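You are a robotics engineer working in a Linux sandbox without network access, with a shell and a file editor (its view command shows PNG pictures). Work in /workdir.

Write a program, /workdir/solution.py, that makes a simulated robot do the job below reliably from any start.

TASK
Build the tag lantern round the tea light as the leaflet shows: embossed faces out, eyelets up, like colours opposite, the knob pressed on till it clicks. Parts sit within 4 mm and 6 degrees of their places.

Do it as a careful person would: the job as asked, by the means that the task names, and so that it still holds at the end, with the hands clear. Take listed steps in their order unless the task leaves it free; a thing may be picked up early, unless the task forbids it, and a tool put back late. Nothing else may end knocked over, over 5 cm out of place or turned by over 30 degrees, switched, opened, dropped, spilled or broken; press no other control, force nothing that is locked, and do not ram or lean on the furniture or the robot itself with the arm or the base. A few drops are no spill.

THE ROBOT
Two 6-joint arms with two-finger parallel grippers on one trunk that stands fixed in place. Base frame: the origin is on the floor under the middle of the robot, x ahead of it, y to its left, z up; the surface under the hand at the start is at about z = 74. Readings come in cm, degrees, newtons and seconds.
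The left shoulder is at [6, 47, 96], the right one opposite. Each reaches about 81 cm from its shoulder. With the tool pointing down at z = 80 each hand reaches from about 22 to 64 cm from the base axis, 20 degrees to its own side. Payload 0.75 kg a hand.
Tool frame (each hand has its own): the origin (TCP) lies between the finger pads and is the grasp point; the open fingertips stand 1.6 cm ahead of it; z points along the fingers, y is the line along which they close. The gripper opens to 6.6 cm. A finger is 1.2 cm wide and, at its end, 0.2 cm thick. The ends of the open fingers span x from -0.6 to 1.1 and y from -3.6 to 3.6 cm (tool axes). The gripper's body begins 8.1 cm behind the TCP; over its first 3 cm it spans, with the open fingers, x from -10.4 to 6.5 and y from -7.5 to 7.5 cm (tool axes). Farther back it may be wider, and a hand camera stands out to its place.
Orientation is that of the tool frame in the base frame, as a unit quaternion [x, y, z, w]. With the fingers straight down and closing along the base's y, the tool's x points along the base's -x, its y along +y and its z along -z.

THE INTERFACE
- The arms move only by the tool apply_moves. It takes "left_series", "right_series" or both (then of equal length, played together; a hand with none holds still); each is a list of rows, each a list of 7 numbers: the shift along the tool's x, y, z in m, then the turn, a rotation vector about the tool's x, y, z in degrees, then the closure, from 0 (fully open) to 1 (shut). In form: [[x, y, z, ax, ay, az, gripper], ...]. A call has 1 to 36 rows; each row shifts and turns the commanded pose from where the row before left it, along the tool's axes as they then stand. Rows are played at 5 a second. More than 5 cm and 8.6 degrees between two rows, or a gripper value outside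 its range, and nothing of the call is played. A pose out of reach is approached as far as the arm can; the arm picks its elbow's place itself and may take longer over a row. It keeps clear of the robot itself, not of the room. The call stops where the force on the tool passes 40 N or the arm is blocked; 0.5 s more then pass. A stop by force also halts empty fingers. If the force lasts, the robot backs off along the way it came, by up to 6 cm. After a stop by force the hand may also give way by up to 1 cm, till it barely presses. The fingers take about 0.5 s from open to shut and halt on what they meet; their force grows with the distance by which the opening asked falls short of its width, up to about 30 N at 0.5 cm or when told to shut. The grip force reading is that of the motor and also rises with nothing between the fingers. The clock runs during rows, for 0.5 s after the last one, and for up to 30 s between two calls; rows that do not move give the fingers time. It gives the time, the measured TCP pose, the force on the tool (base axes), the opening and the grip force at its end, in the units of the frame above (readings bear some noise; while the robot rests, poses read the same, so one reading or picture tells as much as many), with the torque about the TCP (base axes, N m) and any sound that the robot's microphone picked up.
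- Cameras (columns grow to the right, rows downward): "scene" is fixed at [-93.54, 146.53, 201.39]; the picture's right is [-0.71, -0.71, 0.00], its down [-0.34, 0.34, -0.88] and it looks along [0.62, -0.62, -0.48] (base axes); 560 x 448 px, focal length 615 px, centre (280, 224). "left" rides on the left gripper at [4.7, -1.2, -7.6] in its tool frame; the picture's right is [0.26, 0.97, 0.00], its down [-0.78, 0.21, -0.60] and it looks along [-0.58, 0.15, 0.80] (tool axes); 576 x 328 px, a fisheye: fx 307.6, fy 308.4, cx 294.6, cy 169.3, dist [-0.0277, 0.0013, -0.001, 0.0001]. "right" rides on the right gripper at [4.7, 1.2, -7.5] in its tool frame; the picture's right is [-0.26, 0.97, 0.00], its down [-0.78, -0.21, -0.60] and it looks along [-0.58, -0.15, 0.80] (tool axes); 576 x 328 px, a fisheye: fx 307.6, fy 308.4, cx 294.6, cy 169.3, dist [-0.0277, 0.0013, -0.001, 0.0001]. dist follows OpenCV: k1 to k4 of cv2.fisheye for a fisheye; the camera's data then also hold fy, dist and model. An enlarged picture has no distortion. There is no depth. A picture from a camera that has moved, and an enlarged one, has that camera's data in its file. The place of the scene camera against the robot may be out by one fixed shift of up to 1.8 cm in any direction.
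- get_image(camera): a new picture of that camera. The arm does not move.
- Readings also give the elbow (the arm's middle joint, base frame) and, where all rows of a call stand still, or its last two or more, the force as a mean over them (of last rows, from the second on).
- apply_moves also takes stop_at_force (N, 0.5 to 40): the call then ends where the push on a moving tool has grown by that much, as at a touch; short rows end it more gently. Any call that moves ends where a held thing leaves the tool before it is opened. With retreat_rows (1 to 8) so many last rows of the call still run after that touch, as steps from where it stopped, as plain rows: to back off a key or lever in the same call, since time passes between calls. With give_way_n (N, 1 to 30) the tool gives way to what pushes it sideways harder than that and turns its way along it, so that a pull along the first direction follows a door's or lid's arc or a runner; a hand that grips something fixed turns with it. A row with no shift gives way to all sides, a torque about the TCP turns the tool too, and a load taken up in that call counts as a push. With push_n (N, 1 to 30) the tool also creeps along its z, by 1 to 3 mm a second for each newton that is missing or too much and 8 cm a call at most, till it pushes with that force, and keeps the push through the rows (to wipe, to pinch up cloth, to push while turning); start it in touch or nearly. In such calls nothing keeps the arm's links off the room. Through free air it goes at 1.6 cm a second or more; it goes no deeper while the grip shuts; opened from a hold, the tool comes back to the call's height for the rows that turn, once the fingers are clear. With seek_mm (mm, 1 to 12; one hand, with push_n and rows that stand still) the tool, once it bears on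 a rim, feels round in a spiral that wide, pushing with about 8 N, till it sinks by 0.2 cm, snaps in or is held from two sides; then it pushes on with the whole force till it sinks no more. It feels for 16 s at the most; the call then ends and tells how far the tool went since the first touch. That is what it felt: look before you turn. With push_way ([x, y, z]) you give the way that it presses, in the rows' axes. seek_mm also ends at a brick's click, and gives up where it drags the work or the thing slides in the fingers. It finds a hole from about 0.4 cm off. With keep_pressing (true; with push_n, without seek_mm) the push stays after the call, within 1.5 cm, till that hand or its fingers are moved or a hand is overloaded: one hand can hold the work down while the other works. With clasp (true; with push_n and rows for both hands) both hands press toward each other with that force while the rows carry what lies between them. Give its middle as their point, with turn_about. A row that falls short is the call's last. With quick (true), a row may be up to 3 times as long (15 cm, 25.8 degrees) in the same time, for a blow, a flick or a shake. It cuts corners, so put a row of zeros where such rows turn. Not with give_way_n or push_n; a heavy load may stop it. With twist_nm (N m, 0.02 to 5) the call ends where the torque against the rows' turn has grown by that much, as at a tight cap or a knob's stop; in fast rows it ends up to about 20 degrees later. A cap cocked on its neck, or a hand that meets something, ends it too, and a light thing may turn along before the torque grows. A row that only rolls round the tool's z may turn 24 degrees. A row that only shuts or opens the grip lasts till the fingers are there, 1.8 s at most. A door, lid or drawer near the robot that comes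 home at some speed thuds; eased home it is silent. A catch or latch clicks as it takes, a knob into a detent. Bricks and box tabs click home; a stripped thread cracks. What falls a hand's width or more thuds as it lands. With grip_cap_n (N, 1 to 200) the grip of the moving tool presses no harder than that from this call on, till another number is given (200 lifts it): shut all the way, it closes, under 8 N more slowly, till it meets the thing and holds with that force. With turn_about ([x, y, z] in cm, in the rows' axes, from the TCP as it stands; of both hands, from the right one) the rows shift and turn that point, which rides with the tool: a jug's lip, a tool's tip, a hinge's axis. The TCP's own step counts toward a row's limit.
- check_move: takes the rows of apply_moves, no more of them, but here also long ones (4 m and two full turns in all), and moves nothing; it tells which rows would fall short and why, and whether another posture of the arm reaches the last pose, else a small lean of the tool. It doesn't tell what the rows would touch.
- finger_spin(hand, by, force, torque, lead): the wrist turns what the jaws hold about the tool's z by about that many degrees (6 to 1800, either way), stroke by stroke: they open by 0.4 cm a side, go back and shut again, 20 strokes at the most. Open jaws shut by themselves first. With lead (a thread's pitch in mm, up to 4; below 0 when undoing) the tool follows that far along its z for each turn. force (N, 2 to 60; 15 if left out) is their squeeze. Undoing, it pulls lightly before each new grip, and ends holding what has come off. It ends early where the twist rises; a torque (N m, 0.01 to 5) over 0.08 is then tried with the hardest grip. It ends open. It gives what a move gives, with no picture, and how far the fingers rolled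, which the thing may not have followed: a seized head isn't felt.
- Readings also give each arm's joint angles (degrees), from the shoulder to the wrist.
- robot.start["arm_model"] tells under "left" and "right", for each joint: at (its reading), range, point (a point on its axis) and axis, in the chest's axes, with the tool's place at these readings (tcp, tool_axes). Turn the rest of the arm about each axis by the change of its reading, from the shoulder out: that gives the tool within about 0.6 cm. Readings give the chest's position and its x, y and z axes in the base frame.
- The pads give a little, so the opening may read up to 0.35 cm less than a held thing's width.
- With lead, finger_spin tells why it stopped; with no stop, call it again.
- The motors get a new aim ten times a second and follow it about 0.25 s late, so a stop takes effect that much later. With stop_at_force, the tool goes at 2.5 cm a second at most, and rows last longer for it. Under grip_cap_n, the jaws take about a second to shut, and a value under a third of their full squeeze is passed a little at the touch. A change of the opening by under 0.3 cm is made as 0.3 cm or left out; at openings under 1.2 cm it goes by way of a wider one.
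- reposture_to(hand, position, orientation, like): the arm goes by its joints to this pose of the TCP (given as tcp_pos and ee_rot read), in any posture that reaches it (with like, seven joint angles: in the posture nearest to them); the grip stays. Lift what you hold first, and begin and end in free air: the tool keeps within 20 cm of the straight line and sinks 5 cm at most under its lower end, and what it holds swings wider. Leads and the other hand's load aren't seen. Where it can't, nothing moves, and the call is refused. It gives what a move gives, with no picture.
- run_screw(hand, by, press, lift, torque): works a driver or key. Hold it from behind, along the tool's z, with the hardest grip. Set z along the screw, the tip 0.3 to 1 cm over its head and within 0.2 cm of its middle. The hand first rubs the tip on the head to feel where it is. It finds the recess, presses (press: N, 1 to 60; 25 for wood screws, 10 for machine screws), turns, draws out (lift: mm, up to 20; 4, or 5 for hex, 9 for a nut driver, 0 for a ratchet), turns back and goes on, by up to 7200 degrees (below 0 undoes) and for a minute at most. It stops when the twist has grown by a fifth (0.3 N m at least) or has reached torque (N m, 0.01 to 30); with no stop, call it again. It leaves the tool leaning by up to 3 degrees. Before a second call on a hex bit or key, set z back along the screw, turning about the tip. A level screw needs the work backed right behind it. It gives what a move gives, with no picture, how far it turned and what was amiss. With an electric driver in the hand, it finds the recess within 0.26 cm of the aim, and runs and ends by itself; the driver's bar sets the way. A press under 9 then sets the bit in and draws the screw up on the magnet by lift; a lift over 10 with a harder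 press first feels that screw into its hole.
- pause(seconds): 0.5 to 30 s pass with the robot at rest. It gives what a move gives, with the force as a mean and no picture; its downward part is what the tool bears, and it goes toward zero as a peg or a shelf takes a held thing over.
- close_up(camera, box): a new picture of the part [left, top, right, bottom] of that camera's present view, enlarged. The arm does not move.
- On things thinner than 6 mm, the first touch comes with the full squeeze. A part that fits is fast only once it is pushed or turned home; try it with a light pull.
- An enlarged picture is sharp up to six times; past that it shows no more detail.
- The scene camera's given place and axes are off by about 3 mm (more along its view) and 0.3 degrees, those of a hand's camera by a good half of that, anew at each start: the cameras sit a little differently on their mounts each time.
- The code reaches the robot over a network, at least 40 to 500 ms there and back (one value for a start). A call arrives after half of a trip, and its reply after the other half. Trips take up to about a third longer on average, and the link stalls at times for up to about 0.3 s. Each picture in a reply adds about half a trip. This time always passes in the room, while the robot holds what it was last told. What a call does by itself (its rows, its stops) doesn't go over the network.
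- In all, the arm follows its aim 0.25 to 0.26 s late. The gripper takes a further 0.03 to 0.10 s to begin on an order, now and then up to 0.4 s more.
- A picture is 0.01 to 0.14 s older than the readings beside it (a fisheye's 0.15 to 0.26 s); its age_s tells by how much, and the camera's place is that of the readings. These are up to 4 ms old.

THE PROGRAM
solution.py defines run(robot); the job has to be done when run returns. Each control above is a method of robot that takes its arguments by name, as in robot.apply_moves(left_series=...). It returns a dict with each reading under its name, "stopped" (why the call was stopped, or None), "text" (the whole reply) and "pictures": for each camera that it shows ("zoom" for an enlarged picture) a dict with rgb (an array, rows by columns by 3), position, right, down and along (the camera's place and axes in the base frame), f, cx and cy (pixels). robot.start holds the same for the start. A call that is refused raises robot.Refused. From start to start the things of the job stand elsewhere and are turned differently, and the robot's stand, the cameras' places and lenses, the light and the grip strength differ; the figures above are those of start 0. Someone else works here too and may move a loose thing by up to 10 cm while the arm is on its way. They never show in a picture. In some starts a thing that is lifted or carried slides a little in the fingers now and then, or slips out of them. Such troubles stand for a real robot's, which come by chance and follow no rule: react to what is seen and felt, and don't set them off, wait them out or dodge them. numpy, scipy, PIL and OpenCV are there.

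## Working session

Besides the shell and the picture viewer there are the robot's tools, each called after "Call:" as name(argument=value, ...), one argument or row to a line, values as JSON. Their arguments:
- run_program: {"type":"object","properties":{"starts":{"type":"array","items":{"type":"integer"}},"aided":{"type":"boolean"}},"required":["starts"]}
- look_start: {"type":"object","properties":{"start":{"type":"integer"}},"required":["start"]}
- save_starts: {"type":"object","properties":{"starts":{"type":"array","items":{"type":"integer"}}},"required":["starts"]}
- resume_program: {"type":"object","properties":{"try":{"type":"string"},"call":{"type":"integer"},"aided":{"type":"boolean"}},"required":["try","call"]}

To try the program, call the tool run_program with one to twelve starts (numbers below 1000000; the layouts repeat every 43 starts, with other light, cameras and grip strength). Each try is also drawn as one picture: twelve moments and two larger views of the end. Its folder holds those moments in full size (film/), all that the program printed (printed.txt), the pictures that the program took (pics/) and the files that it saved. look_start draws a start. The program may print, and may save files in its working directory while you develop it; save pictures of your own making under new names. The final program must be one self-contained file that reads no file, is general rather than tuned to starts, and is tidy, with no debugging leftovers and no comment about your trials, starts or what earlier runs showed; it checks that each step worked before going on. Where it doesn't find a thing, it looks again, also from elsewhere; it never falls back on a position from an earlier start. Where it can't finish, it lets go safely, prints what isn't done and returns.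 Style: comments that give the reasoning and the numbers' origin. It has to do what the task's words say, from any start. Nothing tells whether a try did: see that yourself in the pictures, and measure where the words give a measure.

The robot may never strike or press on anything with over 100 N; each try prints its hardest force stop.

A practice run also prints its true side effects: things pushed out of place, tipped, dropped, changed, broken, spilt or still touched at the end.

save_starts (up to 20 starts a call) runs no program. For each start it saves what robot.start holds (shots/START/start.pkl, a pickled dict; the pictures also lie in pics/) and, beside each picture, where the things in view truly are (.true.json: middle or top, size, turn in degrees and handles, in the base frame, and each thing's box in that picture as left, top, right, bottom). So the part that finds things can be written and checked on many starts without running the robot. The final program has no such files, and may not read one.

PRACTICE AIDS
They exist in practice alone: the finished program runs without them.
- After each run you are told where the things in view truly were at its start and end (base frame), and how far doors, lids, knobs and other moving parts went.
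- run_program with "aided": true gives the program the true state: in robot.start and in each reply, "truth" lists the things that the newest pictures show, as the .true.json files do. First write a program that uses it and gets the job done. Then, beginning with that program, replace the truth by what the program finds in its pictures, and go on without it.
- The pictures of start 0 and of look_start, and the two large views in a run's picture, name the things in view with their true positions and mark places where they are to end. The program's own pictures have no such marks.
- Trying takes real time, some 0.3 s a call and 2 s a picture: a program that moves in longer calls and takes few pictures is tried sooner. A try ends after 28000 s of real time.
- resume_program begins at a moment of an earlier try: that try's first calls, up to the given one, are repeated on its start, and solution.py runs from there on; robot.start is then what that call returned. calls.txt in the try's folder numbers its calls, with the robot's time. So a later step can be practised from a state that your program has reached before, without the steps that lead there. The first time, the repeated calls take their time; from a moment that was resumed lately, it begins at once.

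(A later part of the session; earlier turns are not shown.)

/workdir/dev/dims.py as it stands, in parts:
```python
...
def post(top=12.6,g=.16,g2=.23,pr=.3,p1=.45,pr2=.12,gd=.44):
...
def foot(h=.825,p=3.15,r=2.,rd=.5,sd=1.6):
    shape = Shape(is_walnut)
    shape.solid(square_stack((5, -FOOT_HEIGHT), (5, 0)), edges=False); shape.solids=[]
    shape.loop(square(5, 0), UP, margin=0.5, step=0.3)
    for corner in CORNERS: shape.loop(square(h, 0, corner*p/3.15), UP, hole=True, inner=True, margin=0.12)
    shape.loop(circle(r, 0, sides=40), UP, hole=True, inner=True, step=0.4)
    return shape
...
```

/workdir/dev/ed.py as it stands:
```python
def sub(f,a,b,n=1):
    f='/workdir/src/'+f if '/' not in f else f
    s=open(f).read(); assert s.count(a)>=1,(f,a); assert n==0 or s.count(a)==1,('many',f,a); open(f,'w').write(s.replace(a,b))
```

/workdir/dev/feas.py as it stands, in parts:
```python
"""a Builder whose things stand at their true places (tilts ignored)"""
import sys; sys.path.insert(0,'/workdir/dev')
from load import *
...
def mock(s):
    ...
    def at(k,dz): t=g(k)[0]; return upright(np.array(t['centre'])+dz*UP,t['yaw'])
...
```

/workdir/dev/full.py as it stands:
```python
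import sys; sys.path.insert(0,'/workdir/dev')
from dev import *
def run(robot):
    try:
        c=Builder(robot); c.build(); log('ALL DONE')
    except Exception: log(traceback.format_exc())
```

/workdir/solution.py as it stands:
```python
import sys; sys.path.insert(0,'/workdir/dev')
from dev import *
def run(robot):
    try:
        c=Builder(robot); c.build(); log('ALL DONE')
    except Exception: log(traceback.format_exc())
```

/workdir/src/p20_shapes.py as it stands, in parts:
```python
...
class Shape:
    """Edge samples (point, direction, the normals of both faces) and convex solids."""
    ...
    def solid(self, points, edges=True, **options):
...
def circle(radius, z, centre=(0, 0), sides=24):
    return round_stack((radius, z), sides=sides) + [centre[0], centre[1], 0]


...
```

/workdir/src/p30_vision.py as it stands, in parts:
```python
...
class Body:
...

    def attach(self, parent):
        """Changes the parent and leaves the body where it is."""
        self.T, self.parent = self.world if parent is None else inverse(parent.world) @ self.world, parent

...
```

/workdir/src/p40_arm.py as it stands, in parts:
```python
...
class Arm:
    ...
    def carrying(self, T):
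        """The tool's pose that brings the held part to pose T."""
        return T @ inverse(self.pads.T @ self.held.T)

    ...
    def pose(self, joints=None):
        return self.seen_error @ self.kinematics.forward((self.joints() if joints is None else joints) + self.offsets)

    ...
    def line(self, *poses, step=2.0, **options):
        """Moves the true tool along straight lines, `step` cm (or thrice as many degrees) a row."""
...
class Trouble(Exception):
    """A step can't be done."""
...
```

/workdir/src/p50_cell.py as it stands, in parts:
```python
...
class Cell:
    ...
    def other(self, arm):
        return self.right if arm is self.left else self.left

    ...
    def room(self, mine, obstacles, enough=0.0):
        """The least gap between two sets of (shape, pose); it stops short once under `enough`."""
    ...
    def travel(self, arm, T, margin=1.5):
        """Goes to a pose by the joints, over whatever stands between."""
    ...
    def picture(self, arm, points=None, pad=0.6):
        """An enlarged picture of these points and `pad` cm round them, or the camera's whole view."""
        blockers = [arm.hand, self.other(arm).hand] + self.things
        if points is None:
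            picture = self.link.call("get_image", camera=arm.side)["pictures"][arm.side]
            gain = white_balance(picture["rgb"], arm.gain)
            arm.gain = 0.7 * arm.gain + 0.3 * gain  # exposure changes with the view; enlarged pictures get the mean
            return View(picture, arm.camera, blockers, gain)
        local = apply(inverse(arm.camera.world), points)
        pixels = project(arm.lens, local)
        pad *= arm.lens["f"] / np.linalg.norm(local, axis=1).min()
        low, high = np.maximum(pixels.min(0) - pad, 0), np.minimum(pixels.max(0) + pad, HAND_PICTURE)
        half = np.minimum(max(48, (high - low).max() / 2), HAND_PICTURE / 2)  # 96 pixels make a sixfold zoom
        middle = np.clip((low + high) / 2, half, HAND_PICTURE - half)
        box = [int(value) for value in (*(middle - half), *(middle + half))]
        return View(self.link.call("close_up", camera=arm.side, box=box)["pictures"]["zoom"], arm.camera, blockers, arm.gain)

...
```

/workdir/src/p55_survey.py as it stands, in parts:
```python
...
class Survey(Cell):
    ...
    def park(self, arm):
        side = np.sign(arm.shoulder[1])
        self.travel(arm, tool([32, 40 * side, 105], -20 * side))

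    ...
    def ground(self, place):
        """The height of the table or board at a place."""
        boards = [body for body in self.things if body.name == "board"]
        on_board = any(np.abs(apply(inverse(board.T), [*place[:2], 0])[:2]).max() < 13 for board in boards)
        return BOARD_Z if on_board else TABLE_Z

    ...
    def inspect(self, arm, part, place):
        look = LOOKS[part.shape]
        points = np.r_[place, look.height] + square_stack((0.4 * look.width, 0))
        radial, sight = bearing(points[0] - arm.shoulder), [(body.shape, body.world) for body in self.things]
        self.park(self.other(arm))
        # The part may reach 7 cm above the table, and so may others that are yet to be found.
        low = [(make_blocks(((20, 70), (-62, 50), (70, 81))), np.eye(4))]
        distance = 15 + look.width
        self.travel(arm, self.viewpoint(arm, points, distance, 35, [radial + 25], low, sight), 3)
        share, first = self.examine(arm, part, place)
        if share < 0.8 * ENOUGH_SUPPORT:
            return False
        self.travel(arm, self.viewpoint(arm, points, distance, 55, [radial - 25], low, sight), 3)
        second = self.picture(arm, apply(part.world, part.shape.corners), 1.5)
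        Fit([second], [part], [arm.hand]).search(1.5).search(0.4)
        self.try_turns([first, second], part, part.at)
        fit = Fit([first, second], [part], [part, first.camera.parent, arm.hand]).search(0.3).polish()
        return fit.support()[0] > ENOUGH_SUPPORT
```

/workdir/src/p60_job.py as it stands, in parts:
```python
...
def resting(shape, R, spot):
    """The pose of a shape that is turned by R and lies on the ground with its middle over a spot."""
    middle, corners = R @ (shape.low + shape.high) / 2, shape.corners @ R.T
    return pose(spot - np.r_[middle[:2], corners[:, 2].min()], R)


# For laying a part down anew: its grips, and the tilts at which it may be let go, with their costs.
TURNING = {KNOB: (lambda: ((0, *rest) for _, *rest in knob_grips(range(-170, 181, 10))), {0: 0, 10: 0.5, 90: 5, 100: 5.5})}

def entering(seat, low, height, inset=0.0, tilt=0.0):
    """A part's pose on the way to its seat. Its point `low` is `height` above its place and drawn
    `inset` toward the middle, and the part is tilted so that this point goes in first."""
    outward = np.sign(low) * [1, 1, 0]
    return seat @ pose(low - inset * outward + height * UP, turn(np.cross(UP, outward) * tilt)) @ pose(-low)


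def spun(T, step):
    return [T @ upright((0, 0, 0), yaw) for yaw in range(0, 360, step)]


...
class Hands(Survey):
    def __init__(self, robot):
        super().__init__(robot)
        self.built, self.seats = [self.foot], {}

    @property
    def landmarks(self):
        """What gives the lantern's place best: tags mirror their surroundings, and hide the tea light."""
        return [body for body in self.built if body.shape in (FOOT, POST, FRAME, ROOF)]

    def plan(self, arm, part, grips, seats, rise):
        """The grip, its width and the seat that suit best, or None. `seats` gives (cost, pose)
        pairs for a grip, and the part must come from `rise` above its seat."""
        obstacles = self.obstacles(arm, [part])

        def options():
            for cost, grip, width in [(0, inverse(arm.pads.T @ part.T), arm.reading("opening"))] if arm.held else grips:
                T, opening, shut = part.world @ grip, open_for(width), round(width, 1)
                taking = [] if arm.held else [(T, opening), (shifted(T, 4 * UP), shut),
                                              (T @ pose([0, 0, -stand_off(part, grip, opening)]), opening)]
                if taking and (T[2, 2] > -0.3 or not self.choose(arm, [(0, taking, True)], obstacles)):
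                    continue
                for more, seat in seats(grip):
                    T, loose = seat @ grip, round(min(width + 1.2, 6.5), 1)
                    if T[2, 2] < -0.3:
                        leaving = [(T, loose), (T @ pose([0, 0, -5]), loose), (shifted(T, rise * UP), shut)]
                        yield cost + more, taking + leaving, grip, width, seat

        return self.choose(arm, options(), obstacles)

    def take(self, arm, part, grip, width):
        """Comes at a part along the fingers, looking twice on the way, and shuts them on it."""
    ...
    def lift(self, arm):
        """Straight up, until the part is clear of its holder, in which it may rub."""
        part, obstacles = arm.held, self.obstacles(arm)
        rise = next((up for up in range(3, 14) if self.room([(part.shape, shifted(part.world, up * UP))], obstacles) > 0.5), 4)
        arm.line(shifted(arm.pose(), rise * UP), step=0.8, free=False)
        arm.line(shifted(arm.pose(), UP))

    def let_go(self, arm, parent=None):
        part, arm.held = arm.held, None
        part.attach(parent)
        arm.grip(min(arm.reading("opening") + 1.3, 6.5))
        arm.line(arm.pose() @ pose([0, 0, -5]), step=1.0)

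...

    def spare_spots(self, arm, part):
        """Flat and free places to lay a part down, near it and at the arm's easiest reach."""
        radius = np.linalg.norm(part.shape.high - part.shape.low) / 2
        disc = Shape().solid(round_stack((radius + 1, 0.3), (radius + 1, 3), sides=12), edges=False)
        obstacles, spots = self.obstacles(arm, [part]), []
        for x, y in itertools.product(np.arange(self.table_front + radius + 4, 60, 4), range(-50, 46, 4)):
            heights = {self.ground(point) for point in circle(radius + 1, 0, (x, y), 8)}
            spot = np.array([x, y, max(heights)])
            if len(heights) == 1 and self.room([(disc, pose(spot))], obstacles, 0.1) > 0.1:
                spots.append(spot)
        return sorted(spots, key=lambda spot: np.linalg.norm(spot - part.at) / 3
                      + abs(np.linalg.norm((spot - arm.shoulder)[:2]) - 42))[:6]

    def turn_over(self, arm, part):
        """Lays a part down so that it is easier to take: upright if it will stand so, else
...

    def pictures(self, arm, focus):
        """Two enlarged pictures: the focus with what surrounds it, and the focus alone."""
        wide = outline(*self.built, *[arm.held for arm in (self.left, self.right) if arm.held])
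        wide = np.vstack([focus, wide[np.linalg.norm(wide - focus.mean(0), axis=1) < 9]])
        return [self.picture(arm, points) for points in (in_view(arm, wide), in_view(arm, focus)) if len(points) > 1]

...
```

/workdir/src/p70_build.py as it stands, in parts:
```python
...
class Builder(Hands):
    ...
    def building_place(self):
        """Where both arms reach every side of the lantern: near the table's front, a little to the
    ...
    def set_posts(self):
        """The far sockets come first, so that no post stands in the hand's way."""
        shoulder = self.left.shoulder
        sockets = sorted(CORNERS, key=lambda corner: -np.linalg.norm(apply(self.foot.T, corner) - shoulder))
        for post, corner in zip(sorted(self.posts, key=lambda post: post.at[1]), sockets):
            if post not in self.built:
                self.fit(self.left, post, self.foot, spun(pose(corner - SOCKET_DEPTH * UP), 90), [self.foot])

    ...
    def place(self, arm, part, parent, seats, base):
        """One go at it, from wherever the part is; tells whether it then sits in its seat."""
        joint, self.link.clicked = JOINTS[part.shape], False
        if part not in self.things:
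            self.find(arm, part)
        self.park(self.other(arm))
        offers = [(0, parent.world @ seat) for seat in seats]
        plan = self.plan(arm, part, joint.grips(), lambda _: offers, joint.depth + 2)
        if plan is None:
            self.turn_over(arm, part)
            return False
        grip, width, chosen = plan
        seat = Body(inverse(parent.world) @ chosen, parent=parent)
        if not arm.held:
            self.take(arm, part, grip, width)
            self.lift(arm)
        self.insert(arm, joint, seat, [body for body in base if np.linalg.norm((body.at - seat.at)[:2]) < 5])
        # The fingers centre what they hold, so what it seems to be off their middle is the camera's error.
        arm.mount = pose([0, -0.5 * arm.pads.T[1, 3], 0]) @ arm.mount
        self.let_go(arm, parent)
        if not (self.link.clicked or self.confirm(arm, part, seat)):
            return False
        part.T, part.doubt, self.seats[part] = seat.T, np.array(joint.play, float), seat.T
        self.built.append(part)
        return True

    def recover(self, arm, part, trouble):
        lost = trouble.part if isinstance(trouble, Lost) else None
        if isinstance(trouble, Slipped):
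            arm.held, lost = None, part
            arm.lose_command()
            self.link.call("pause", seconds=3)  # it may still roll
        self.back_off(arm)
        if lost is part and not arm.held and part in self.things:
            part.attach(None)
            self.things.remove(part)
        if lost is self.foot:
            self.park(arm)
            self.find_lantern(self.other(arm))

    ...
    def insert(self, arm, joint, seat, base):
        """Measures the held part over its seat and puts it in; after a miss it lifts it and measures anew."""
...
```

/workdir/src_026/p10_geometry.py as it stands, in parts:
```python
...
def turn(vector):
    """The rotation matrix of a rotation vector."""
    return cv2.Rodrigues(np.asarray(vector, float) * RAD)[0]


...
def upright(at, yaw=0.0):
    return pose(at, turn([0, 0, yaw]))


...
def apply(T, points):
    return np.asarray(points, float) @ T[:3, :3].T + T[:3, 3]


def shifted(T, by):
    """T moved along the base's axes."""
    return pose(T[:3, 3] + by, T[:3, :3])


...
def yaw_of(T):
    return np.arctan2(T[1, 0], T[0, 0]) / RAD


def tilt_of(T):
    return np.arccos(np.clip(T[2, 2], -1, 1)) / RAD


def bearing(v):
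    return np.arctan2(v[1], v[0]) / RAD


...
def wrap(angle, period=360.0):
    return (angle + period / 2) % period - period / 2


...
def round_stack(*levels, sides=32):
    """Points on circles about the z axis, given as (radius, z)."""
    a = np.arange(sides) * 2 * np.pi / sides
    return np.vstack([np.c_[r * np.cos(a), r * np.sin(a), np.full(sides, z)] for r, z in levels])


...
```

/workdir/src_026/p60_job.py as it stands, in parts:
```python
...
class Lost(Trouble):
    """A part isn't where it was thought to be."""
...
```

```bash
cd /workdir; cp -r src src_031; cd dev; cat > /tmp/e.py <<'E'
import sys; sys.path.insert(0,'/workdir/dev')
from ed import sub
def cut(f,a,b,new):
    f='/workdir/src/'+f; s=open(f).read(); i=s.index(a); j=s.index(b,i); open(f,'w').write(s[:i]+new+s[j:])
cut('p60_job.py','# For laying a part down anew','def entering','''def any_lean(grips, leans):
    """Grips at any of these leans, all at the same cost."""
    return lambda: ((0, *rest) for _, *rest in grips(leans))


# For laying a part down anew: its grips, and the tilts at which it may be let go, with their costs.
TURNING = {KNOB: (any_lean(knob_grips, range(-170, 181, 10)), {0: 0, 10: 0.5, 90: 5, 100: 5.5}),
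           POST: (post_grips, {0: 0}), TEA_LIGHT: (tea_light_grips, {0: 0}),
           FRAME: (frame_grips, {0: 0}), ROOF: (roof_grips, {0: 0})}


''')
sub('p60_job.py','''    def plan(self, arm, part, grips, seats, rise):''','''    def plan(self, arm, part, grips, seats, rise, without=()):''')
sub('p60_job.py','''obstacles = self.obstacles(arm, [part])

        def options():''','''obstacles = self.obstacles(arm, [part, *without])

        def options():''')
cut('p60_job.py','    def spare_spots','    def pictures(self, arm, focus)','''    def spare_spots(self, arm, part, radius, shun):
        """Flat and free places to lay a part down, near it and at the arm's easiest reach. A hand
        needs 13 cm to work round the lantern, and round whatever else is to be shunned."""
        disc = Shape().solid(round_stack((radius + 1, 0.3), (radius + 1, 3), sides=12), edges=False)
        obstacles, spots = self.obstacles(arm, [part]), []
        for x, y in itertools.product(np.arange(self.table_front + radius + 4, 60, 3), range(-50, 50, 3)):
            heights = {self.ground(point) for point in circle(radius + 1, 0, (x, y), 8)}
            spot = np.array([x, y, max(heights)])
            if len(heights) == 1 and self.room([(disc, pose(spot))], obstacles, 0.1) > 0.1:
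                crowding = sum(max(0, 13 + radius + 4 * (body is self.foot) - np.linalg.norm((spot - body.at)[:2]))
                               for body in (self.foot, *shun))
                reach = abs(np.linalg.norm((spot - arm.shoulder)[:2]) - 42)
                spots.append((np.linalg.norm(spot - part.at) / 3 + reach + 3 * crowding, spot))
        return [spot for _, spot in sorted(spots, key=lambda rated: rated[0])[:8]]

    def lay_anew(self, user, part, shun=()):
        """Lays a part where and how the arm that is to use it takes it more easily: upright if it will
        stand so, else lying with its lower end away from the shoulder, since a hand leans best that way."""
        if part.shape not in TURNING:
            raise Trouble(f"no grip on the {part.name} is free and within reach")
        grips, tilts = TURNING[part.shape]
        if part.shape is KNOB and not user.held:  # it is round, so any grip whose closing line is level will do
            part.T = pose(part.at, turn([0, 0, bearing(part.T[:3, 2])]) @ turn([0, tilt_of(part.T), 0]))
        size = part.shape.high - part.shape.low
        spots = {tilt: self.spare_spots(user, part, np.linalg.norm(size if tilt else size[:2]) / 2, shun) for tilt in tilts}

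        def seats(grip):
            level = turn([0, 0, 90 - bearing(grip[:3, 1])])
            for (tilt, cost), yaw, way in itertools.product(tilts.items(), range(0, 360, 30), (1, -1)):
                R = turn([0, 0, yaw]) @ turn([0, way * tilt, 0]) @ level
                for rank, spot in enumerate(spots[tilt] if tilt or way > 0 else []):
                    astray = abs(wrap(bearing(-R[:, 2]) - bearing(spot - user.shoulder))) * (tilt > 45)
                    yield cost + astray / 20 + rank / 20, resting(part.shape, R, spot)

        for arm in [user] if user.held else [user, self.other(user)]:
            plan = self.plan(arm, part, grips(), seats, 3)
            if plan:
                break
        else:
            raise Trouble(f"no grip on the {part.name} is free and within reach")
        grip, width, seat = plan
        self.park(self.other(arm))
        if not arm.held:
            self.take(arm, part, grip, width)
            self.lift(arm)
        self.travel(arm, arm.carrying(shifted(seat, 3 * UP)))
        arm.line(arm.carrying(shifted(seat, 0.4 * UP)), step=0.6)
        arm.line(arm.carrying(shifted(seat, -0.25 * UP)), step=0.25, free=False)
        self.let_go(arm)
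        if tilt_of(seat) < 1 and part.shape is not ROOF:  # that tips over on its spigot
            part.T = upright([*part.at[:2], seat[2, 3]], yaw_of(part.T))
        elif not self.inspect(arm, part, part.middle[:2]):
            raise Lost(part)

''')
sub('p30_vision.py','''    def attach(self, parent):''','''    @property
    def middle(self):
        return apply(self.world, (self.shape.low + self.shape.high) / 2)

    def attach(self, parent):''')
sub('p60_job.py','''        if tilt_of(seat) < 1 and part.shape is not ROOF:  # that tips over on its spigot
''','''        if tilt_of(seat) < 1:
''')
sub('p55_survey.py','''        radial, sight = bearing(points[0] - arm.shoulder), [(body.shape, body.world) for body in self.things]
''','''        radial = bearing(points[0] - arm.shoulder)
        sight = [(body.shape, body.world) for body in self.things if body is not part]
''')
sub('p70_build.py','''        plan = self.plan(arm, part, joint.grips(), lambda _: offers, joint.depth + 2)
        if plan is None:
            self.turn_over(arm, part)
            return False
''','''
        def planned(without=()):
            return self.plan(arm, part, joint.grips(), lambda _: offers, joint.depth + 2, without)

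        plan = planned()
        if plan is None:
            self.make_way(arm, part, planned)
            return False
''')
sub('p70_build.py','''    def recover(self, arm, part, trouble):''','''    def make_way(self, arm, part, planned):
        """No grip suits both ends of the way. If spare posts are in the hand's way they are stood
        aside, so that the leaflet's order is kept; else the part itself is laid anew."""
        spare = [post for post in self.posts if post in self.things and post not in self.built + [part]]
        for count in range(1, 0 if arm.held else 4):
            for posts in itertools.combinations(spare, count):
                if planned(posts):
                    return self.lay_anew(self.left, posts[0], [part] + [post for post in spare if post is not posts[0]])
        self.lay_anew(arm, part)

    def recover(self, arm, part, trouble):''')
sub('p70_build.py','''sorted(self.posts, key=lambda post: post.at[1])''','''sorted(self.posts, key=lambda post: (post.parent is not None, post.at[1]))''')
sub('p50_cell.py','if points is None:','if points is None or not len(points):')
E
python /tmp/e.py; cat > f3.py <<'E'
from feas import *
for s in (8,23):
    c=mock(s); c.foot.T=c.building_place(); part=c.tea_light
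    class Done(Exception): pass
    def fake_take(arm,p,grip,width): raise Done(grip)
    P=c.plan
    def plan(arm,p,*a,**k):
        t=time.time(); r=P(arm,p,*a,**k)
        if r and p.name=='post': print('  plan',arm.side,p.at,'->',r[2][:3,3],'%.1f s'%(time.time()-t)); p.parent=None; p.T=r[2]; raise Done()
        return r
    c.plan=plan; c.park=lambda a:None; c.take=fake_take
    for k in range(4):
        t=time.time()
        try: c.place(c.left,part,c.foot,spun(pose(-.5*UP),20),[c.foot])
        except Done as d: print(s,k,'tea light taken' if d.args else 'post moved',part.at,c.foot.at,'%.1f'%(time.time()-t)); 
        if k and 'd' in dir() and d.args: break
E
python f3.py; rm -f log.txt moves.txt
```

```text
  plan left [52.9 14.1 74.8] -> [37.73 19.   74.8 ] 0.1 s
8 0 post moved [57.3 16.8 74.8] [35.  -5.  76.2] 0.6
  plan left [52.9 20.1 74.8] -> [46.73 46.   74.  ] 0.1 s
8 1 post moved [57.3 16.8 74.8] [35.  -5.  76.2] 0.4
8 2 tea light taken [57.3 16.8 74.8] [35.  -5.  76.2] 0.1
8 3 tea light taken [57.3 16.8 74.8] [35.  -5.  76.2] 0.1
  plan left [48.24 15.53 74.8 ] -> [35.13 19.   74.8 ] 0.1 s
23 0 post moved [53.5 13.7 74.5] [35.  -5.  76.2] 0.4
23 1 tea light taken [53.5 13.7 74.5] [35.  -5.  76.2] 0.1
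23 2 tea light taken [53.5 13.7 74.5] [35.  -5.  76.2] 0.1
23 3 tea light taken [53.5 13.7 74.5] [35.  -5.  76.2] 0.1
```

```bash
cd /workdir/dev; python - <<'E'
from ed import sub
sub('p60_job.py','range(-50, 50, 3)','range(-47, 44, 3)')
E
python f3.py; python -c "import dev" && rm -f log.txt moves.txt; cp full.py ../solution.py
```

```text
  plan left [52.9 14.1 74.8] -> [37.73 19.   74.8 ] 0.1 s
8 0 post moved [57.3 16.8 74.8] [35.  -5.  76.2] 0.5
  plan left [52.9 20.1 74.8] -> [43.73 43.   74.  ] 0.1 s
8 1 post moved [57.3 16.8 74.8] [35.  -5.  76.2] 0.4
8 2 tea light taken [57.3 16.8 74.8] [35.  -5.  76.2] 0.1
8 3 tea light taken [57.3 16.8 74.8] [35.  -5.  76.2] 0.1
  plan left [48.24 15.53 74.8 ] -> [35.13 19.   74.8 ] 0.1 s
23 0 post moved [53.5 13.7 74.5] [35.  -5.  76.2] 0.4
23 1 tea light taken [53.5 13.7 74.5] [35.  -5.  76.2] 0.1
23 2 tea light taken [53.5 13.7 74.5] [35.  -5.  76.2] 0.1
23 3 tea light taken [53.5 13.7 74.5] [35.  -5.  76.2] 0.1
```

Call:
run_program(
  starts=[8,23,30,0,3,1,9,10,11,12,13,14],
  aided=true,
)

```text
start 8: the program ran to its end; ended at 1215 s after 718 calls; force stops 0; side effects: none; picture: runs/032_start8/film.png
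truly, at the start (base frame, cm): lantern foot middle [42.7, -2.7, 75.1], turned -85.0 degrees; battery tea light middle [57.3, 16.8, 76.6], turned -106.0 degrees; grooved post middle [53.0, 32.0, 81.5], turned -90.0 degrees; grooved post middle [52.9, 26.0, 81.5], turned -90.0 degrees; grooved post middle [52.9, 20.0, 81.5], turned -90.0 degrees; grooved post middle [52.8, 14.0, 81.5], turned -90.0 degrees; pink pierced tag middle [49.7, -22.6, 80.2], turned -90.0 degrees; teal pierced tag middle [49.6, -33.6, 80.2], turned -90.0 degrees; pink pierced tag middle [55.6, -33.6, 80.2], turned -90.0 degrees; teal pierced tag middle [55.7, -22.6, 80.2], turned -90.0 degrees; lantern top frame middle [40.8, 32.3, 76.1], turned -109.0 degrees; copper roof middle [34.1, -16.4, 77.4], turned -83.0 degrees; roof knob middle [46.2, -32.1, 75.9], turned -11.0 degrees; lantern post board middle [44.4, 23.1, 75.1], turned -90.0 degrees; lantern tag board middle [45.6, -28.0, 75.5], turned -90.0 degrees
truly, at the end (base frame, cm): lantern foot middle [35.7, -5.1, 75.1], turned -80.0 degrees; grooved post middle [32.0, -2.5, 81.3], turned -170.0 degrees; grooved post middle [38.2, -1.4, 81.3], turned -170.0 degrees; grooved post middle [33.1, -8.7, 81.3], turned -80.0 degrees; grooved post middle [39.3, -7.6, 81.3], turned -170.0 degrees; teal pierced tag middle [36.2, -8.1, 81.6], turned 10.0 degrees; pink pierced tag middle [32.6, -5.6, 81.6], turned -80.0 degrees; teal pierced tag middle [35.1, -1.9, 81.6], turned -170.0 degrees; lantern top frame middle [35.7, -5.0, 87.7], turned -80.0 degrees; copper roof middle [35.7, -5.0, 90.0], turned -170.0 degrees; roof knob middle [35.7, -5.0, 92.9], turned 27.0 degrees; lantern tag board middle [45.2, -28.1, 75.5], turned -91.0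 degrees; lantern post board middle [44.1, 23.2, 75.1], turned -90.0 degrees

start 23: the program ran to its end; ended at 264 s after 128 calls; force stops 0; side effects: none; picture: runs/032_start23/film.png
truly, at the start (base frame, cm): lantern foot middle [46.7, -1.9, 75.1], turned 5.0 degrees; battery tea light middle [53.5, 13.7, 76.3], turned 42.0 degrees; grooved post middle [52.0, 33.1, 81.5], turned -102.0 degrees; grooved post middle [50.7, 27.2, 81.5], turned -102.0 degrees; grooved post middle [49.5, 21.4, 81.5], turned -102.0 degrees; grooved post middle [48.2, 15.5, 81.5], turned -102.0 degrees; pink pierced tag middle [44.0, -23.0, 80.2], turned -90.0 degrees; teal pierced tag middle [44.0, -34.0, 80.2], turned -90.0 degrees; pink pierced tag middle [50.0, -34.0, 80.2], turned -90.0 degrees; teal pierced tag middle [50.0, -23.0, 80.2], turned -90.0 degrees; lantern top frame middle [38.0, 38.0, 76.0], turned 91.0 degrees; copper roof middle [30.8, -16.6, 77.4], turned -6.0 degrees; roof knob middle [44.7, -45.9, 75.1], turned 115.0 degrees; lantern tag board middle [40.0, -28.5, 75.5], turned -90.0 degrees; lantern post board middle [41.8, 26.1, 75.1], turned -102.0 degrees
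truly, at the end (base frame, cm): lantern foot middle [35.4, -5.2, 75.1], turned 9.0 degrees; battery tea light middle [53.5, 13.7, 76.3], turned 42.0 degrees; grooved post middle [52.0, 33.1, 81.5], turned -102.0 degrees; grooved post middle [50.7, 27.2, 81.5], turned -102.0 degrees; grooved post middle [49.5, 21.4, 81.5], turned -102.0 degrees; grooved post middle [48.2, 15.5, 81.5], turned -102.0 degrees; pink pierced tag middle [44.0, -23.0, 80.2], turned -90.0 degrees; teal pierced tag middle [44.0, -34.0, 80.2], turned -90.0 degrees; pink pierced tag middle [50.0, -34.0, 80.2], turned -90.0 degrees; teal pierced tag middle [50.0, -23.0, 80.2], turned -90.0 degrees; lantern top frame middle [38.0, 38.0, 76.0], turned 91.0 degrees; copper roof middle [30.8, -16.6, 77.4], turned -6.0 degrees; roof knob middle [44.7, -45.9, 75.1], turned 115.0 degrees; lantern tag board middle [40.0, -28.5, 75.5], turned -90.0 degrees
tea light: no grip on the tea light is free and within reach; trying again
tea light: no grip on the tea light is free and within reach; trying again
tea light: no grip on the tea light is free and within reach; trying again
tea light: no grip on the tea light is free and within reach; trying again
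tea light: no grip on the tea light is free and within reach; trying again
tea light: no grip on the tea light is free and within reach; trying again
tea light: no grip on the tea light is free and within reach; trying again
tea light: no grip on the tea light is free and within reach; trying again
tea light: no grip on the tea light is free and within reach; trying again
tea light: no grip on the tea light is free and within reach; trying again
tea light: no grip on the tea light is free and within reach; trying again
tea light: no grip on the tea light is free and within reach; trying again

start 30: the program ran to its end; ended at 1742 s after 1178 calls; force stops 0; side effects: none; picture: runs/032_start30/film.png
truly, at the start (base frame, cm): lantern foot middle [47.4, -0.1, 75.1], turned 140.0 degrees; battery tea light middle [46.4, 14.7, 76.6], turned 146.0 degrees; grooved post middle [56.6, 35.4, 81.5], turned -91.0 degrees; grooved post middle [56.4, 29.4, 81.5], turned -91.0 degrees; grooved post middle [56.3, 23.4, 81.5], turned -91.0 degrees; grooved post middle [56.1, 17.4, 81.5], turned -91.0 degrees; pink pierced tag middle [47.8, -20.3, 80.2], turned -86.0 degrees; teal pierced tag middle [48.5, -31.3, 80.2], turned -86.0 degrees; pink pierced tag middle [54.5, -30.9, 80.2], turned -86.0 degrees; teal pierced tag middle [53.8, -19.9, 80.2], turned -86.0 degrees; lantern top frame middle [42.4, 28.6, 76.1], turned 90.0 degrees; copper roof middle [30.3, -34.3, 77.2], turned 47.0 degrees; roof knob middle [47.6, -43.4, 75.1], turned 46.0 degrees; lantern tag board middle [44.1, -26.0, 75.5], turned -86.0 degrees; lantern post board middle [47.9, 26.7, 75.1], turned -91.0 degrees; lantern leaflet middle [75.4, -2.1, 87.3], turned -85.0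 degrees
truly, at the end (base frame, cm): lantern foot middle [35.2, -5.9, 75.1], turned 102.0 degrees; battery tea light middle [35.3, -5.9, 77.5], turned 120.0 degrees; grooved post middle [31.5, -3.5, 81.3], turned -168.0 degrees; grooved post middle [37.6, -2.2, 81.3], turned -78.0 degrees; grooved post middle [32.8, -9.6, 81.3], turned -168.0 degrees; grooved post middle [39.0, -8.3, 81.3], turned -168.0 degrees; pink pierced tag middle [35.8, -9.0, 81.6], turned 11.0 degrees; pink pierced tag middle [34.5, -2.9, 81.6], turned -167.0 degrees; teal pierced tag middle [32.1, -6.6, 81.6], turned -78.0 degrees; lantern top frame middle [35.2, -5.9, 87.7], turned 102.0 degrees; copper roof middle [35.3, -5.9, 90.0], turned 12.0 degrees; roof knob middle [35.3, -5.9, 92.9], turned -68.0 degrees; lantern tag board middle [43.9, -26.1, 75.5], turned -87.0 degrees; lantern post board middle [47.6, 26.6, 75.1], turned -92.0 degrees
tag: the tag isn't where it should be; trying again
knob: the knob isn't where it should be; trying again

start 0: the program ran to its end; ended at 1262 s after 798 calls; force stops 0; side effects: none; picture: runs/032_start0/film.png
truly, at the start (base frame, cm): lantern foot middle [44.9, -7.2, 75.1], turned 161.0 degrees; battery tea light middle [33.1, 18.2, 76.6], turned -55.0 degrees; grooved post middle [55.2, 28.2, 81.5], turned -96.0 degrees; grooved post middle [54.5, 22.2, 81.5], turned -96.0 degrees; grooved post middle [53.9, 16.3, 81.5], turned -96.0 degrees; grooved post middle [53.2, 10.3, 81.5], turned -96.0 degrees; pink pierced tag middle [49.0, -28.0, 80.2], turned -90.0 degrees; teal pierced tag middle [49.0, -39.0, 80.2], turned -90.0 degrees; pink pierced tag middle [55.0, -39.0, 80.2], turned -90.0 degrees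; teal pierced tag middle [55.0, -28.0, 80.2], turned -90.0 degrees; lantern top frame middle [44.7, 21.8, 75.8], turned 118.0 degrees; copper roof middle [41.0, -21.5, 77.4], turned 121.0 degrees; roof knob middle [52.1, -34.2, 75.9], turned -27.0 degrees; lantern tag board middle [45.0, -33.5, 75.5], turned -90.0 degrees; inking leaflet middle [68.0, 86.0, 85.3], turned -90.0 degrees
truly, at the end (base frame, cm): lantern foot middle [36.7, -5.5, 75.1], turned -170.0 degrees; battery tea light middle [36.8, -5.4, 77.5], turned -56.0 degrees; grooved post middle [33.0, -2.9, 81.3], turned -170.0 degrees; grooved post middle [39.2, -1.8, 81.3], turned -170.0 degrees; grooved post middle [34.1, -9.1, 81.3], turned -170.0 degrees; grooved post middle [40.3, -8.0, 81.3], turned -170.0 degrees; pink pierced tag middle [37.2, -8.6, 81.6], turned 10.0 degrees; pink pierced tag middle [36.1, -2.4, 81.6], turned -170.0 degrees; teal pierced tag middle [33.6, -6.0, 81.6], turned -80.0 degrees; lantern top frame middle [36.7, -5.5, 87.7], turned 100.0 degrees; copper roof middle [36.7, -5.6, 90.0], turned 100.0 degrees; roof knob middle [36.7, -5.6, 92.9], turned -19.0 degrees; lantern tag board middle [44.8, -33.5, 75.5], turned -90.0 degrees; lantern post board middle [45.6, 20.2, 75.1], turned -96.0 degrees
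foot: the foot isn't where it should be; looking again

start 3: the program ran to its end; ended at 1716 s after 961 calls; force stops 0; side effects: none; picture: runs/032_start3/film.png
truly, at the start (base frame, cm): lantern foot middle [49.8, -6.7, 75.1], turned 95.0 degrees; battery tea light middle [48.3, 18.5, 76.6], turned 117.0 degrees; grooved post middle [54.1, 34.1, 81.5], turned -76.0 degrees; grooved post middle [55.5, 28.3, 81.5], turned -76.0 degrees; grooved post middle [56.9, 22.5, 81.5], turned -76.0 degrees; grooved post middle [58.3, 16.6, 81.5], turned -76.0 degrees; pink pierced tag middle [48.8, -22.1, 80.2], turned -88.0 degrees; teal pierced tag middle [49.2, -33.1, 80.2], turned -88.0 degrees; pink pierced tag middle [55.2, -32.9, 80.2], turned -88.0 degrees; teal pierced tag middle [54.8, -21.9, 80.2], turned -88.0 degrees; lantern top frame middle [38.5, 35.4, 75.4], turned -70.0 degrees; copper roof middle [30.8, -33.3, 77.2], turned -139.0 degrees; roof knob middle [40.9, -31.8, 75.9], turned -100.0 degrees; lantern tag board middle [45.0, -27.7, 75.5], turned -88.0 degrees; lantern post board middle [48.0, 23.4, 75.1], turned -76.0 degrees
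truly, at the end (base frame, cm): lantern foot middle [35.3, -6.0, 75.1], turned 102.0 degrees; grooved post middle [31.6, -3.5, 81.3], turned -168.0 degrees; grooved post middle [37.8, -2.2, 81.3], turned -168.0 degrees; grooved post middle [32.9, -9.7, 81.3], turned -168.0 degrees; grooved post middle [39.1, -8.4, 81.3], turned -78.0 degrees; pink pierced tag middle [36.0, -9.0, 81.6], turned 12.0 degrees; pink pierced tag middle [34.7, -2.8, 81.6], turned -167.0 degrees; teal pierced tag middle [32.3, -6.6, 81.6], turned -78.0 degrees; lantern top frame middle [35.4, -6.0, 87.7], turned 12.0 degrees; copper roof middle [35.5, -6.0, 90.0], turned -78.0 degrees; roof knob middle [35.5, -6.0, 92.9], turned -93.0 degrees; lantern tag board middle [44.7, -27.8, 75.5], turned -88.0 degrees; lantern post board middle [47.6, 23.2, 75.1], turned -77.0 degrees

start 1: the program ran to its end; ended at 1354 s after 757 calls; force stops 0; side effects: none; picture: runs/032_start1/film.png
truly, at the start (base frame, cm): lantern foot middle [50.5, 1.0, 75.1], turned -37.0 degrees; battery tea light middle [51.9, 12.1, 76.3], turned 124.0 degrees; grooved post middle [63.2, 34.3, 81.5], turned -96.0 degrees; grooved post middle [62.6, 28.4, 81.5], turned -96.0 degrees; grooved post middle [62.0, 22.4, 81.5], turned -96.0 degrees; grooved post middle [61.5, 16.4, 81.5], turned -96.0 degrees; pink pierced tag middle [54.0, -23.0, 80.2], turned -90.0 degrees; teal pierced tag middle [54.0, -34.0, 80.2], turned -90.0 degrees; pink pierced tag middle [60.0, -34.0, 80.2], turned -90.0 degrees; teal pierced tag middle [60.0, -23.0, 80.2], turned -90.0 degrees; lantern top frame middle [48.7, 34.2, 76.1], turned 45.0 degrees; copper roof middle [47.6, -16.9, 77.5], turned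 -84.0 degrees; roof knob middle [47.5, -43.1, 75.1], turned 136.0 degrees; lantern tag board middle [50.0, -28.5, 75.5], turned -90.0 degrees
truly, at the end (base frame, cm): lantern foot middle [37.1, -5.5, 75.1], turned -80.0 degrees; grooved post middle [33.5, -2.9, 81.3], turned -169.0 degrees; grooved post middle [39.7, -1.8, 81.3], turned -170.0 degrees; grooved post middle [34.6, -9.2, 81.3], turned -170.0 degrees; grooved post middle [40.8, -8.1, 81.3], turned -170.0 degrees; teal pierced tag middle [37.7, -8.6, 81.6], turned 10.0 degrees; pink pierced tag middle [34.1, -6.0, 81.6], turned -80.0 degrees; teal pierced tag middle [36.6, -2.3, 81.6], turned -170.0 degrees; lantern top frame middle [37.2, -5.6, 87.7], turned -80.0 degrees; copper roof middle [37.3, -5.6, 90.0], turned -80.0 degrees; roof knob middle [37.3, -5.6, 92.9], turned 21.0 degrees; lantern tag board middle [49.8, -28.5, 75.5], turned -90.0 degrees; lantern post board middle [53.5, 26.3, 75.1], turned -95.0 degrees

start 9: the program ran to its end; ended at 1249 s after 756 calls; force stops 0; side effects: none; picture: runs/032_start9/film.png
truly, at the start (base frame, cm): lantern foot middle [51.5, -1.2, 75.1], turned -68.0 degrees; battery tea light middle [59.3, 32.2, 76.3], turned -37.0 degrees; grooved post middle [53.5, 35.5, 81.5], turned -90.0 degrees; grooved post middle [53.5, 29.5, 81.5], turned -90.0 degrees; grooved post middle [53.5, 23.5, 81.5], turned -90.0 degrees; grooved post middle [53.5, 17.5, 81.5], turned -90.0 degrees; pink pierced tag middle [49.0, -23.0, 80.2], turned -90.0 degrees; teal pierced tag middle [49.0, -34.0, 80.2], turned -90.0 degrees; pink pierced tag middle [55.0, -34.0, 80.2], turned -90.0 degrees; teal pierced tag middle [55.0, -23.0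, 80.2], turned -90.0 degrees; lantern top frame middle [43.4, 38.0, 75.8], turned 144.0 degrees; copper roof middle [35.0, -16.7, 77.4], turned -156.0 degrees; roof knob middle [43.6, -29.7, 75.9], turned 143.0 degrees; lantern tag board middle [45.0, -28.5, 75.5], turned -90.0 degrees; lantern post board middle [45.0, 26.5, 75.1], turned -90.0 degrees
truly, at the end (base frame, cm): lantern foot middle [35.1, -5.2, 75.1], turned -80.0 degrees; battery tea light middle [35.2, -5.3, 77.5], turned -107.0 degrees; grooved post middle [38.7, -7.8, 81.3], turned -80.0 degrees; grooved post middle [31.4, -2.6, 81.3], turned -170.0 degrees; grooved post middle [37.6, -1.5, 81.3], turned -170.0 degrees; grooved post middle [32.5, -8.9, 81.3], turned -171.0 degrees; teal pierced tag middle [35.7, -8.4, 81.6], turned 10.0 degrees; pink pierced tag middle [32.0, -5.7, 81.6], turned -81.0 degrees; teal pierced tag middle [34.6, -2.0, 81.6], turned -170.0 degrees; lantern top frame middle [35.1, -5.2, 87.7], turned 100.0 degrees; copper roof middle [35.1, -5.2, 90.0], turned -170.0 degrees; roof knob middle [35.1, -5.2, 92.9], turned -177.0 degrees; lantern post board middle [44.4, 26.4, 75.1], turned -90.0 degrees; lantern tag board middle [44.9, -28.5, 75.5], turned -90.0 degrees
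knob: the knob isn't where it should be; trying again

start 10: the program ran to its end; ended at 1277 s after 890 calls; force stops 0; side effects: none; picture: runs/032_start10/film.png
truly, at the start (base frame, cm): lantern foot middle [38.7, -4.3, 75.1], turned 88.0 degrees; battery tea light middle [45.5, 23.1, 76.6], turned 59.0 degrees; grooved post middle [56.0, 34.8, 81.5], turned -86.0 degrees; grooved post middle [56.4, 28.8, 81.5], turned -86.0 degrees; grooved post middle [56.8, 22.8, 81.5], turned -86.0 degrees; grooved post middle [57.2, 16.9, 81.5], turned -86.0 degrees; pink pierced tag middle [49.0, -23.0, 80.2], turned -90.0 degrees; teal pierced tag middle [49.0, -34.0, 80.2], turned -90.0 degrees; pink pierced tag middle [55.0, -34.0, 80.2], turned -90.0 degrees; teal pierced tag middle [55.0, -23.0, 80.2], turned -90.0 degrees; lantern top frame middle [42.4, 37.7, 75.6], turned -155.0 degrees; copper roof middle [33.8, -32.2, 77.5], turned -159.0 degrees; roof knob middle [42.0, -48.1, 75.0], turned -8.0 degrees; lantern tag board middle [45.0, -28.5, 75.5], turned -90.0 degrees; lantern post board middle [48.1, 25.3, 75.1], turned -86.0 degrees; lantern leaflet middle [76.7, -5.0, 87.3], turned -92.0 degrees
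truly, at the end (base frame, cm): lantern foot middle [36.4, -5.8, 75.1], turned 99.0 degrees; grooved post middle [32.8, -3.1, 81.3], turned -171.0 degrees; grooved post middle [39.1, -2.2, 81.3], turned -82.0 degrees; grooved post middle [33.7, -9.4, 81.3], turned -172.0 degrees; grooved post middle [40.0, -8.4, 81.3], turned -171.0 degrees; pink pierced tag middle [36.9, -8.9, 81.6], turned 8.0 degrees; pink pierced tag middle [35.9, -2.6, 81.6], turned -171.0 degrees; teal pierced tag middle [33.3, -6.2, 81.6], turned -81.0 degrees; lantern top frame middle [36.4, -5.8, 87.7], turned -82.0 degrees; copper roof middle [36.4, -5.9, 90.0], turned -82.0 degrees; roof knob middle [36.4, -5.9, 92.9], turned 20.0 degrees; lantern tag board middle [44.7, -28.5, 75.5], turned -90.0 degrees; lantern post board middle [47.8, 25.2, 75.1], turned -86.0 degrees

start 11: the program ran to its end; ended at 1518 s after 820 calls; force stops 0; side effects: none; picture: runs/032_start11/film.png
truly, at the start (base frame, cm): lantern foot middle [51.2, -3.2, 75.1], turned -156.0 degrees; battery tea light middle [48.5, 17.7, 76.6], turned -167.0 degrees; grooved post middle [55.3, 29.7, 81.5], turned -94.0 degrees; grooved post middle [54.8, 23.8, 81.5], turned -94.0 degrees; grooved post middle [54.3, 17.8, 81.5], turned -94.0 degrees; grooved post middle [53.9, 11.8, 81.5], turned -94.0 degrees; pink pierced tag middle [48.4, -27.8, 80.2], turned -88.0 degrees; teal pierced tag middle [48.8, -38.8, 80.2], turned -88.0 degrees; pink pierced tag middle [54.8, -38.6, 80.2], turned -88.0 degrees; teal pierced tag middle [54.4, -27.6, 80.2], turned -88.0 degrees; lantern top frame middle [45.9, 32.0, 75.8], turned -20.0 degrees; copper roof middle [35.4, -19.6, 77.2], turned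 76.0 degrees; roof knob middle [44.7, -42.3, 75.9], turned 135.0 degrees; lantern tag board middle [44.6, -33.5, 75.5], turned -88.0 degrees; lantern post board middle [46.1, 21.4, 75.1], turned -94.0 degrees
truly, at the end (base frame, cm): lantern foot middle [35.1, -4.9, 75.1], turned -168.0 degrees; grooved post middle [31.4, -2.5, 81.3], turned 12.0 degrees; grooved post middle [37.5, -1.1, 81.3], turned -168.0 degrees; grooved post middle [32.7, -8.6, 81.3], turned -168.0 degrees; grooved post middle [38.9, -7.3, 81.3], turned -168.0 degrees; pink pierced tag middle [35.8, -7.9, 81.6], turned 12.0 degrees; teal pierced tag middle [38.1, -4.2, 81.6], turned 102.0 degrees; pink pierced tag middle [34.5, -1.8, 81.6], turned -168.0 degrees; teal pierced tag middle [32.1, -5.5, 81.6], turned -77.0 degrees; lantern top frame middle [35.2, -4.9, 87.7], turned -78.0 degrees; copper roof middle [35.2, -4.9, 90.0], turned 12.0 degrees; roof knob middle [35.2, -4.9, 92.9], turned 174.0 degrees; lantern tag board middle [44.2, -33.5, 75.5], turned -89.0 degrees; lantern post board middle [45.8, 21.4, 75.1], turned -94.0 degrees

start 12: the program ran to its end; ended at 1651 s after 922 calls; force stops 0; side effects: none; picture: runs/032_start12/film.png
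truly, at the start (base frame, cm): lantern foot middle [43.4, -0.3, 75.1], turned 150.0 degrees; battery tea light middle [54.1, 40.7, 76.3], turned 133.0 degrees; grooved post middle [53.5, 35.5, 81.5], turned -90.0 degrees; grooved post middle [53.5, 29.5, 81.5], turned -90.0 degrees; grooved post middle [53.5, 23.5, 81.5], turned -90.0 degrees; grooved post middle [53.5, 17.5, 81.5], turned -90.0 degrees; pink pierced tag middle [48.3, -20.1, 80.2], turned -85.0 degrees; teal pierced tag middle [49.1, -31.1, 80.2], turned -85.0 degrees; pink pierced tag middle [55.1, -30.6, 80.2], turned -85.0 degrees; teal pierced tag middle [54.2, -19.6, 80.2], turned -85.0 degrees; lantern top frame middle [42.4, 36.7, 75.8], turned 17.0 degrees; copper roof middle [32.0, -22.0, 77.4], turned -107.0 degrees; roof knob middle [46.3, -35.7, 75.9], turned 43.0 degrees; lantern tag board middle [44.7, -25.9, 75.5], turned -85.0 degrees; lantern post board middle [45.0, 26.5, 75.1], turned -90.0 degrees; lantern leaflet middle [75.0, 5.5, 87.3], turned -101.0 degrees
truly, at the end (base frame, cm): lantern foot middle [35.0, -5.5, 75.1], turned -176.0 degrees; battery tea light middle [35.1, -5.4, 77.5], turned 147.0 degrees; grooved post middle [31.7, -2.6, 81.3], turned -176.0 degrees; grooved post middle [38.0, -2.1, 81.3], turned -176.0 degrees; grooved post middle [32.1, -8.9, 81.3], turned -176.0 degrees; grooved post middle [38.5, -8.4, 81.3], turned -176.0 degrees; pink pierced tag middle [35.3, -8.7, 81.6], turned 4.0 degrees; pink pierced tag middle [34.9, -2.4, 81.6], turned -175.0 degrees; teal pierced tag middle [31.9, -5.7, 81.6], turned -86.0 degrees; lantern top frame middle [35.1, -5.5, 87.7], turned 4.0 degrees; copper roof middle [35.1, -5.5, 90.0], turned -86.0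 degrees; roof knob middle [35.1, -5.5, 92.9], turned 77.0 degrees; lantern post board middle [44.5, 26.3, 75.1], turned -90.0 degrees; lantern tag board middle [44.6, -26.0, 75.5], turned -86.0 degrees

start 13: the program ran to its end; ended at 1324 s after 828 calls; force stops 0; side effects: none; picture: runs/032_start13/film.png
truly, at the start (base frame, cm): lantern foot middle [51.8, -7.7, 75.1], turned 50.0 degrees; battery tea light middle [30.7, 28.4, 76.4], turned 61.0 degrees; grooved post middle [53.0, 26.4, 81.5], turned -91.0 degrees; grooved post middle [52.9, 20.4, 81.5], turned -91.0 degrees; grooved post middle [52.8, 14.4, 81.5], turned -91.0 degrees; grooved post middle [52.7, 8.4, 81.5], turned -91.0 degrees; pink pierced tag middle [48.4, -27.7, 80.2], turned -91.0 degrees; teal pierced tag middle [48.3, -38.7, 80.2], turned -91.0 degrees; pink pierced tag middle [54.3, -38.8, 80.2], turned -91.0 degrees; teal pierced tag middle [54.4, -27.8, 80.2], turned -91.0 degrees; lantern top frame middle [43.3, 28.0, 75.9], turned 51.0 degrees; copper roof middle [32.8, -32.6, 77.5], turned 88.0 degrees; roof knob middle [40.2, -41.3, 75.9], turned 143.0 degrees; lantern post board middle [44.3, 17.5, 75.1], turned -91.0 degrees; lantern tag board middle [44.4, -33.2, 75.5], turned -91.0 degrees
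truly, at the end (base frame, cm): lantern foot middle [36.0, -6.6, 75.1], turned 11.0 degrees; battery tea light middle [36.0, -6.7, 77.5], turned 130.0 degrees; grooved post middle [32.3, -4.1, 81.3], turned -170.0 degrees; grooved post middle [38.5, -2.9, 81.3], turned -170.0 degrees; grooved post middle [33.4, -10.3, 81.3], turned -169.0 degrees; grooved post middle [39.7, -9.2, 81.3], turned -170.0 degrees; pink pierced tag middle [36.5, -9.8, 81.6], turned 10.0 degrees; teal pierced tag middle [39.1, -6.1, 81.6], turned 101.0 degrees; pink pierced tag middle [35.4, -3.6, 81.6], turned -169.0 degrees; teal pierced tag middle [32.9, -7.3, 81.6], turned -79.0 degrees; lantern top frame middle [36.0, -6.7, 87.7], turned 101.0 degrees; copper roof middle [36.1, -6.7, 90.0], turned -169.0 degrees; roof knob middle [36.1, -6.7, 92.9], turned -175.0 degrees; lantern tag board middle [44.0, -33.2, 75.5], turned -91.0 degrees; lantern post board middle [44.1, 17.5, 75.1], turned -91.0 degrees

start 14: the program ran to its end; ended at 657 s after 465 calls; force stops 0; side effects: lantern tag is still touched; picture: runs/032_start14/film.png
truly, at the start (base frame, cm): lantern foot middle [44.6, 0.4, 75.1], turned -73.0 degrees; battery tea light middle [33.8, 32.7, 76.4], turned -16.0 degrees; grooved post middle [56.2, 34.4, 81.5], turned -93.0 degrees; grooved post middle [55.9, 28.5, 81.5], turned -93.0 degrees; grooved post middle [55.5, 22.5, 81.5], turned -93.0 degrees; grooved post middle [55.2, 16.5, 81.5], turned -93.0 degrees; pink pierced tag middle [49.8, -23.2, 80.2], turned -93.0 degrees; teal pierced tag middle [49.2, -34.2, 80.2], turned -93.0 degrees; pink pierced tag middle [55.2, -34.5, 80.2], turned -93.0 degrees; teal pierced tag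 middle [55.8, -23.5, 80.2], turned -93.0 degrees; lantern top frame middle [44.0, 34.4, 76.0], turned -17.0 degrees; copper roof middle [30.7, -34.2, 77.1], turned 101.0 degrees; roof knob middle [41.7, -39.5, 75.9], turned 121.0 degrees; lantern tag board middle [45.5, -28.4, 75.5], turned -93.0 degrees; lantern post board middle [47.2, 25.9, 75.1], turned -93.0 degrees
truly, at the end (base frame, cm): lantern foot middle [35.8, -6.2, 75.1], turned -79.0 degrees; battery tea light middle [35.9, -6.2, 77.5], turned 31.0 degrees; grooved post middle [32.0, -3.7, 81.3], turned -169.0 degrees; grooved post middle [38.2, -2.5, 81.3], turned -169.0 degrees; grooved post middle [33.3, -9.9, 81.3], turned -169.0 degrees; grooved post middle [39.5, -8.7, 81.3], turned -169.0 degrees; pink pierced tag middle [49.6, -23.2, 80.2], turned -94.0 degrees; teal pierced tag middle [49.0, -34.2, 80.2], turned -93.0 degrees; pink pierced tag middle [38.5, -3.3, 92.6], turned -168.0 degrees; teal pierced tag middle [55.6, -23.6, 80.2], turned -94.0 degrees; lantern top frame middle [43.6, 34.3, 76.0], turned -18.0 degrees; copper roof middle [30.5, -34.2, 77.1], turned 100.0 degrees; roof knob middle [41.4, -39.5, 75.9], turned 121.0 degrees; lantern tag board middle [45.3, -28.5, 75.5], turned -94.0 degrees; lantern post board middle [46.7, 25.8, 75.1], turned -94.0 degrees; lantern leaflet middle [75.8, -8.9, 87.3], turned -92.0 degrees
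tag: the right arm can't reach [38. -3. 98.]; trying again
tag: the right arm can't reach [38. -3. 99.]; trying again
tag: the right arm can't reach [38. -3. 99.]; trying again
tag: the right arm can't reach [38. -3. 99.]; trying again
tag: the right arm can't reach [38. -3. 99.]; trying again
tag: the right arm can't reach [38. -3. 99.]; trying again
tag: the right arm can't reach [38. -3. 99.]; trying again
tag: the right arm can't reach [38. -3. 99.]; trying again
tag: the right arm can't reach [38. -3. 99.]; trying again
tag: the right arm can't reach [38. -3. 99.]; trying again
tag: the right arm can't reach [38. -3. 99.]; trying again
tag: the right arm can't reach [38. -3. 99.]; trying again
```

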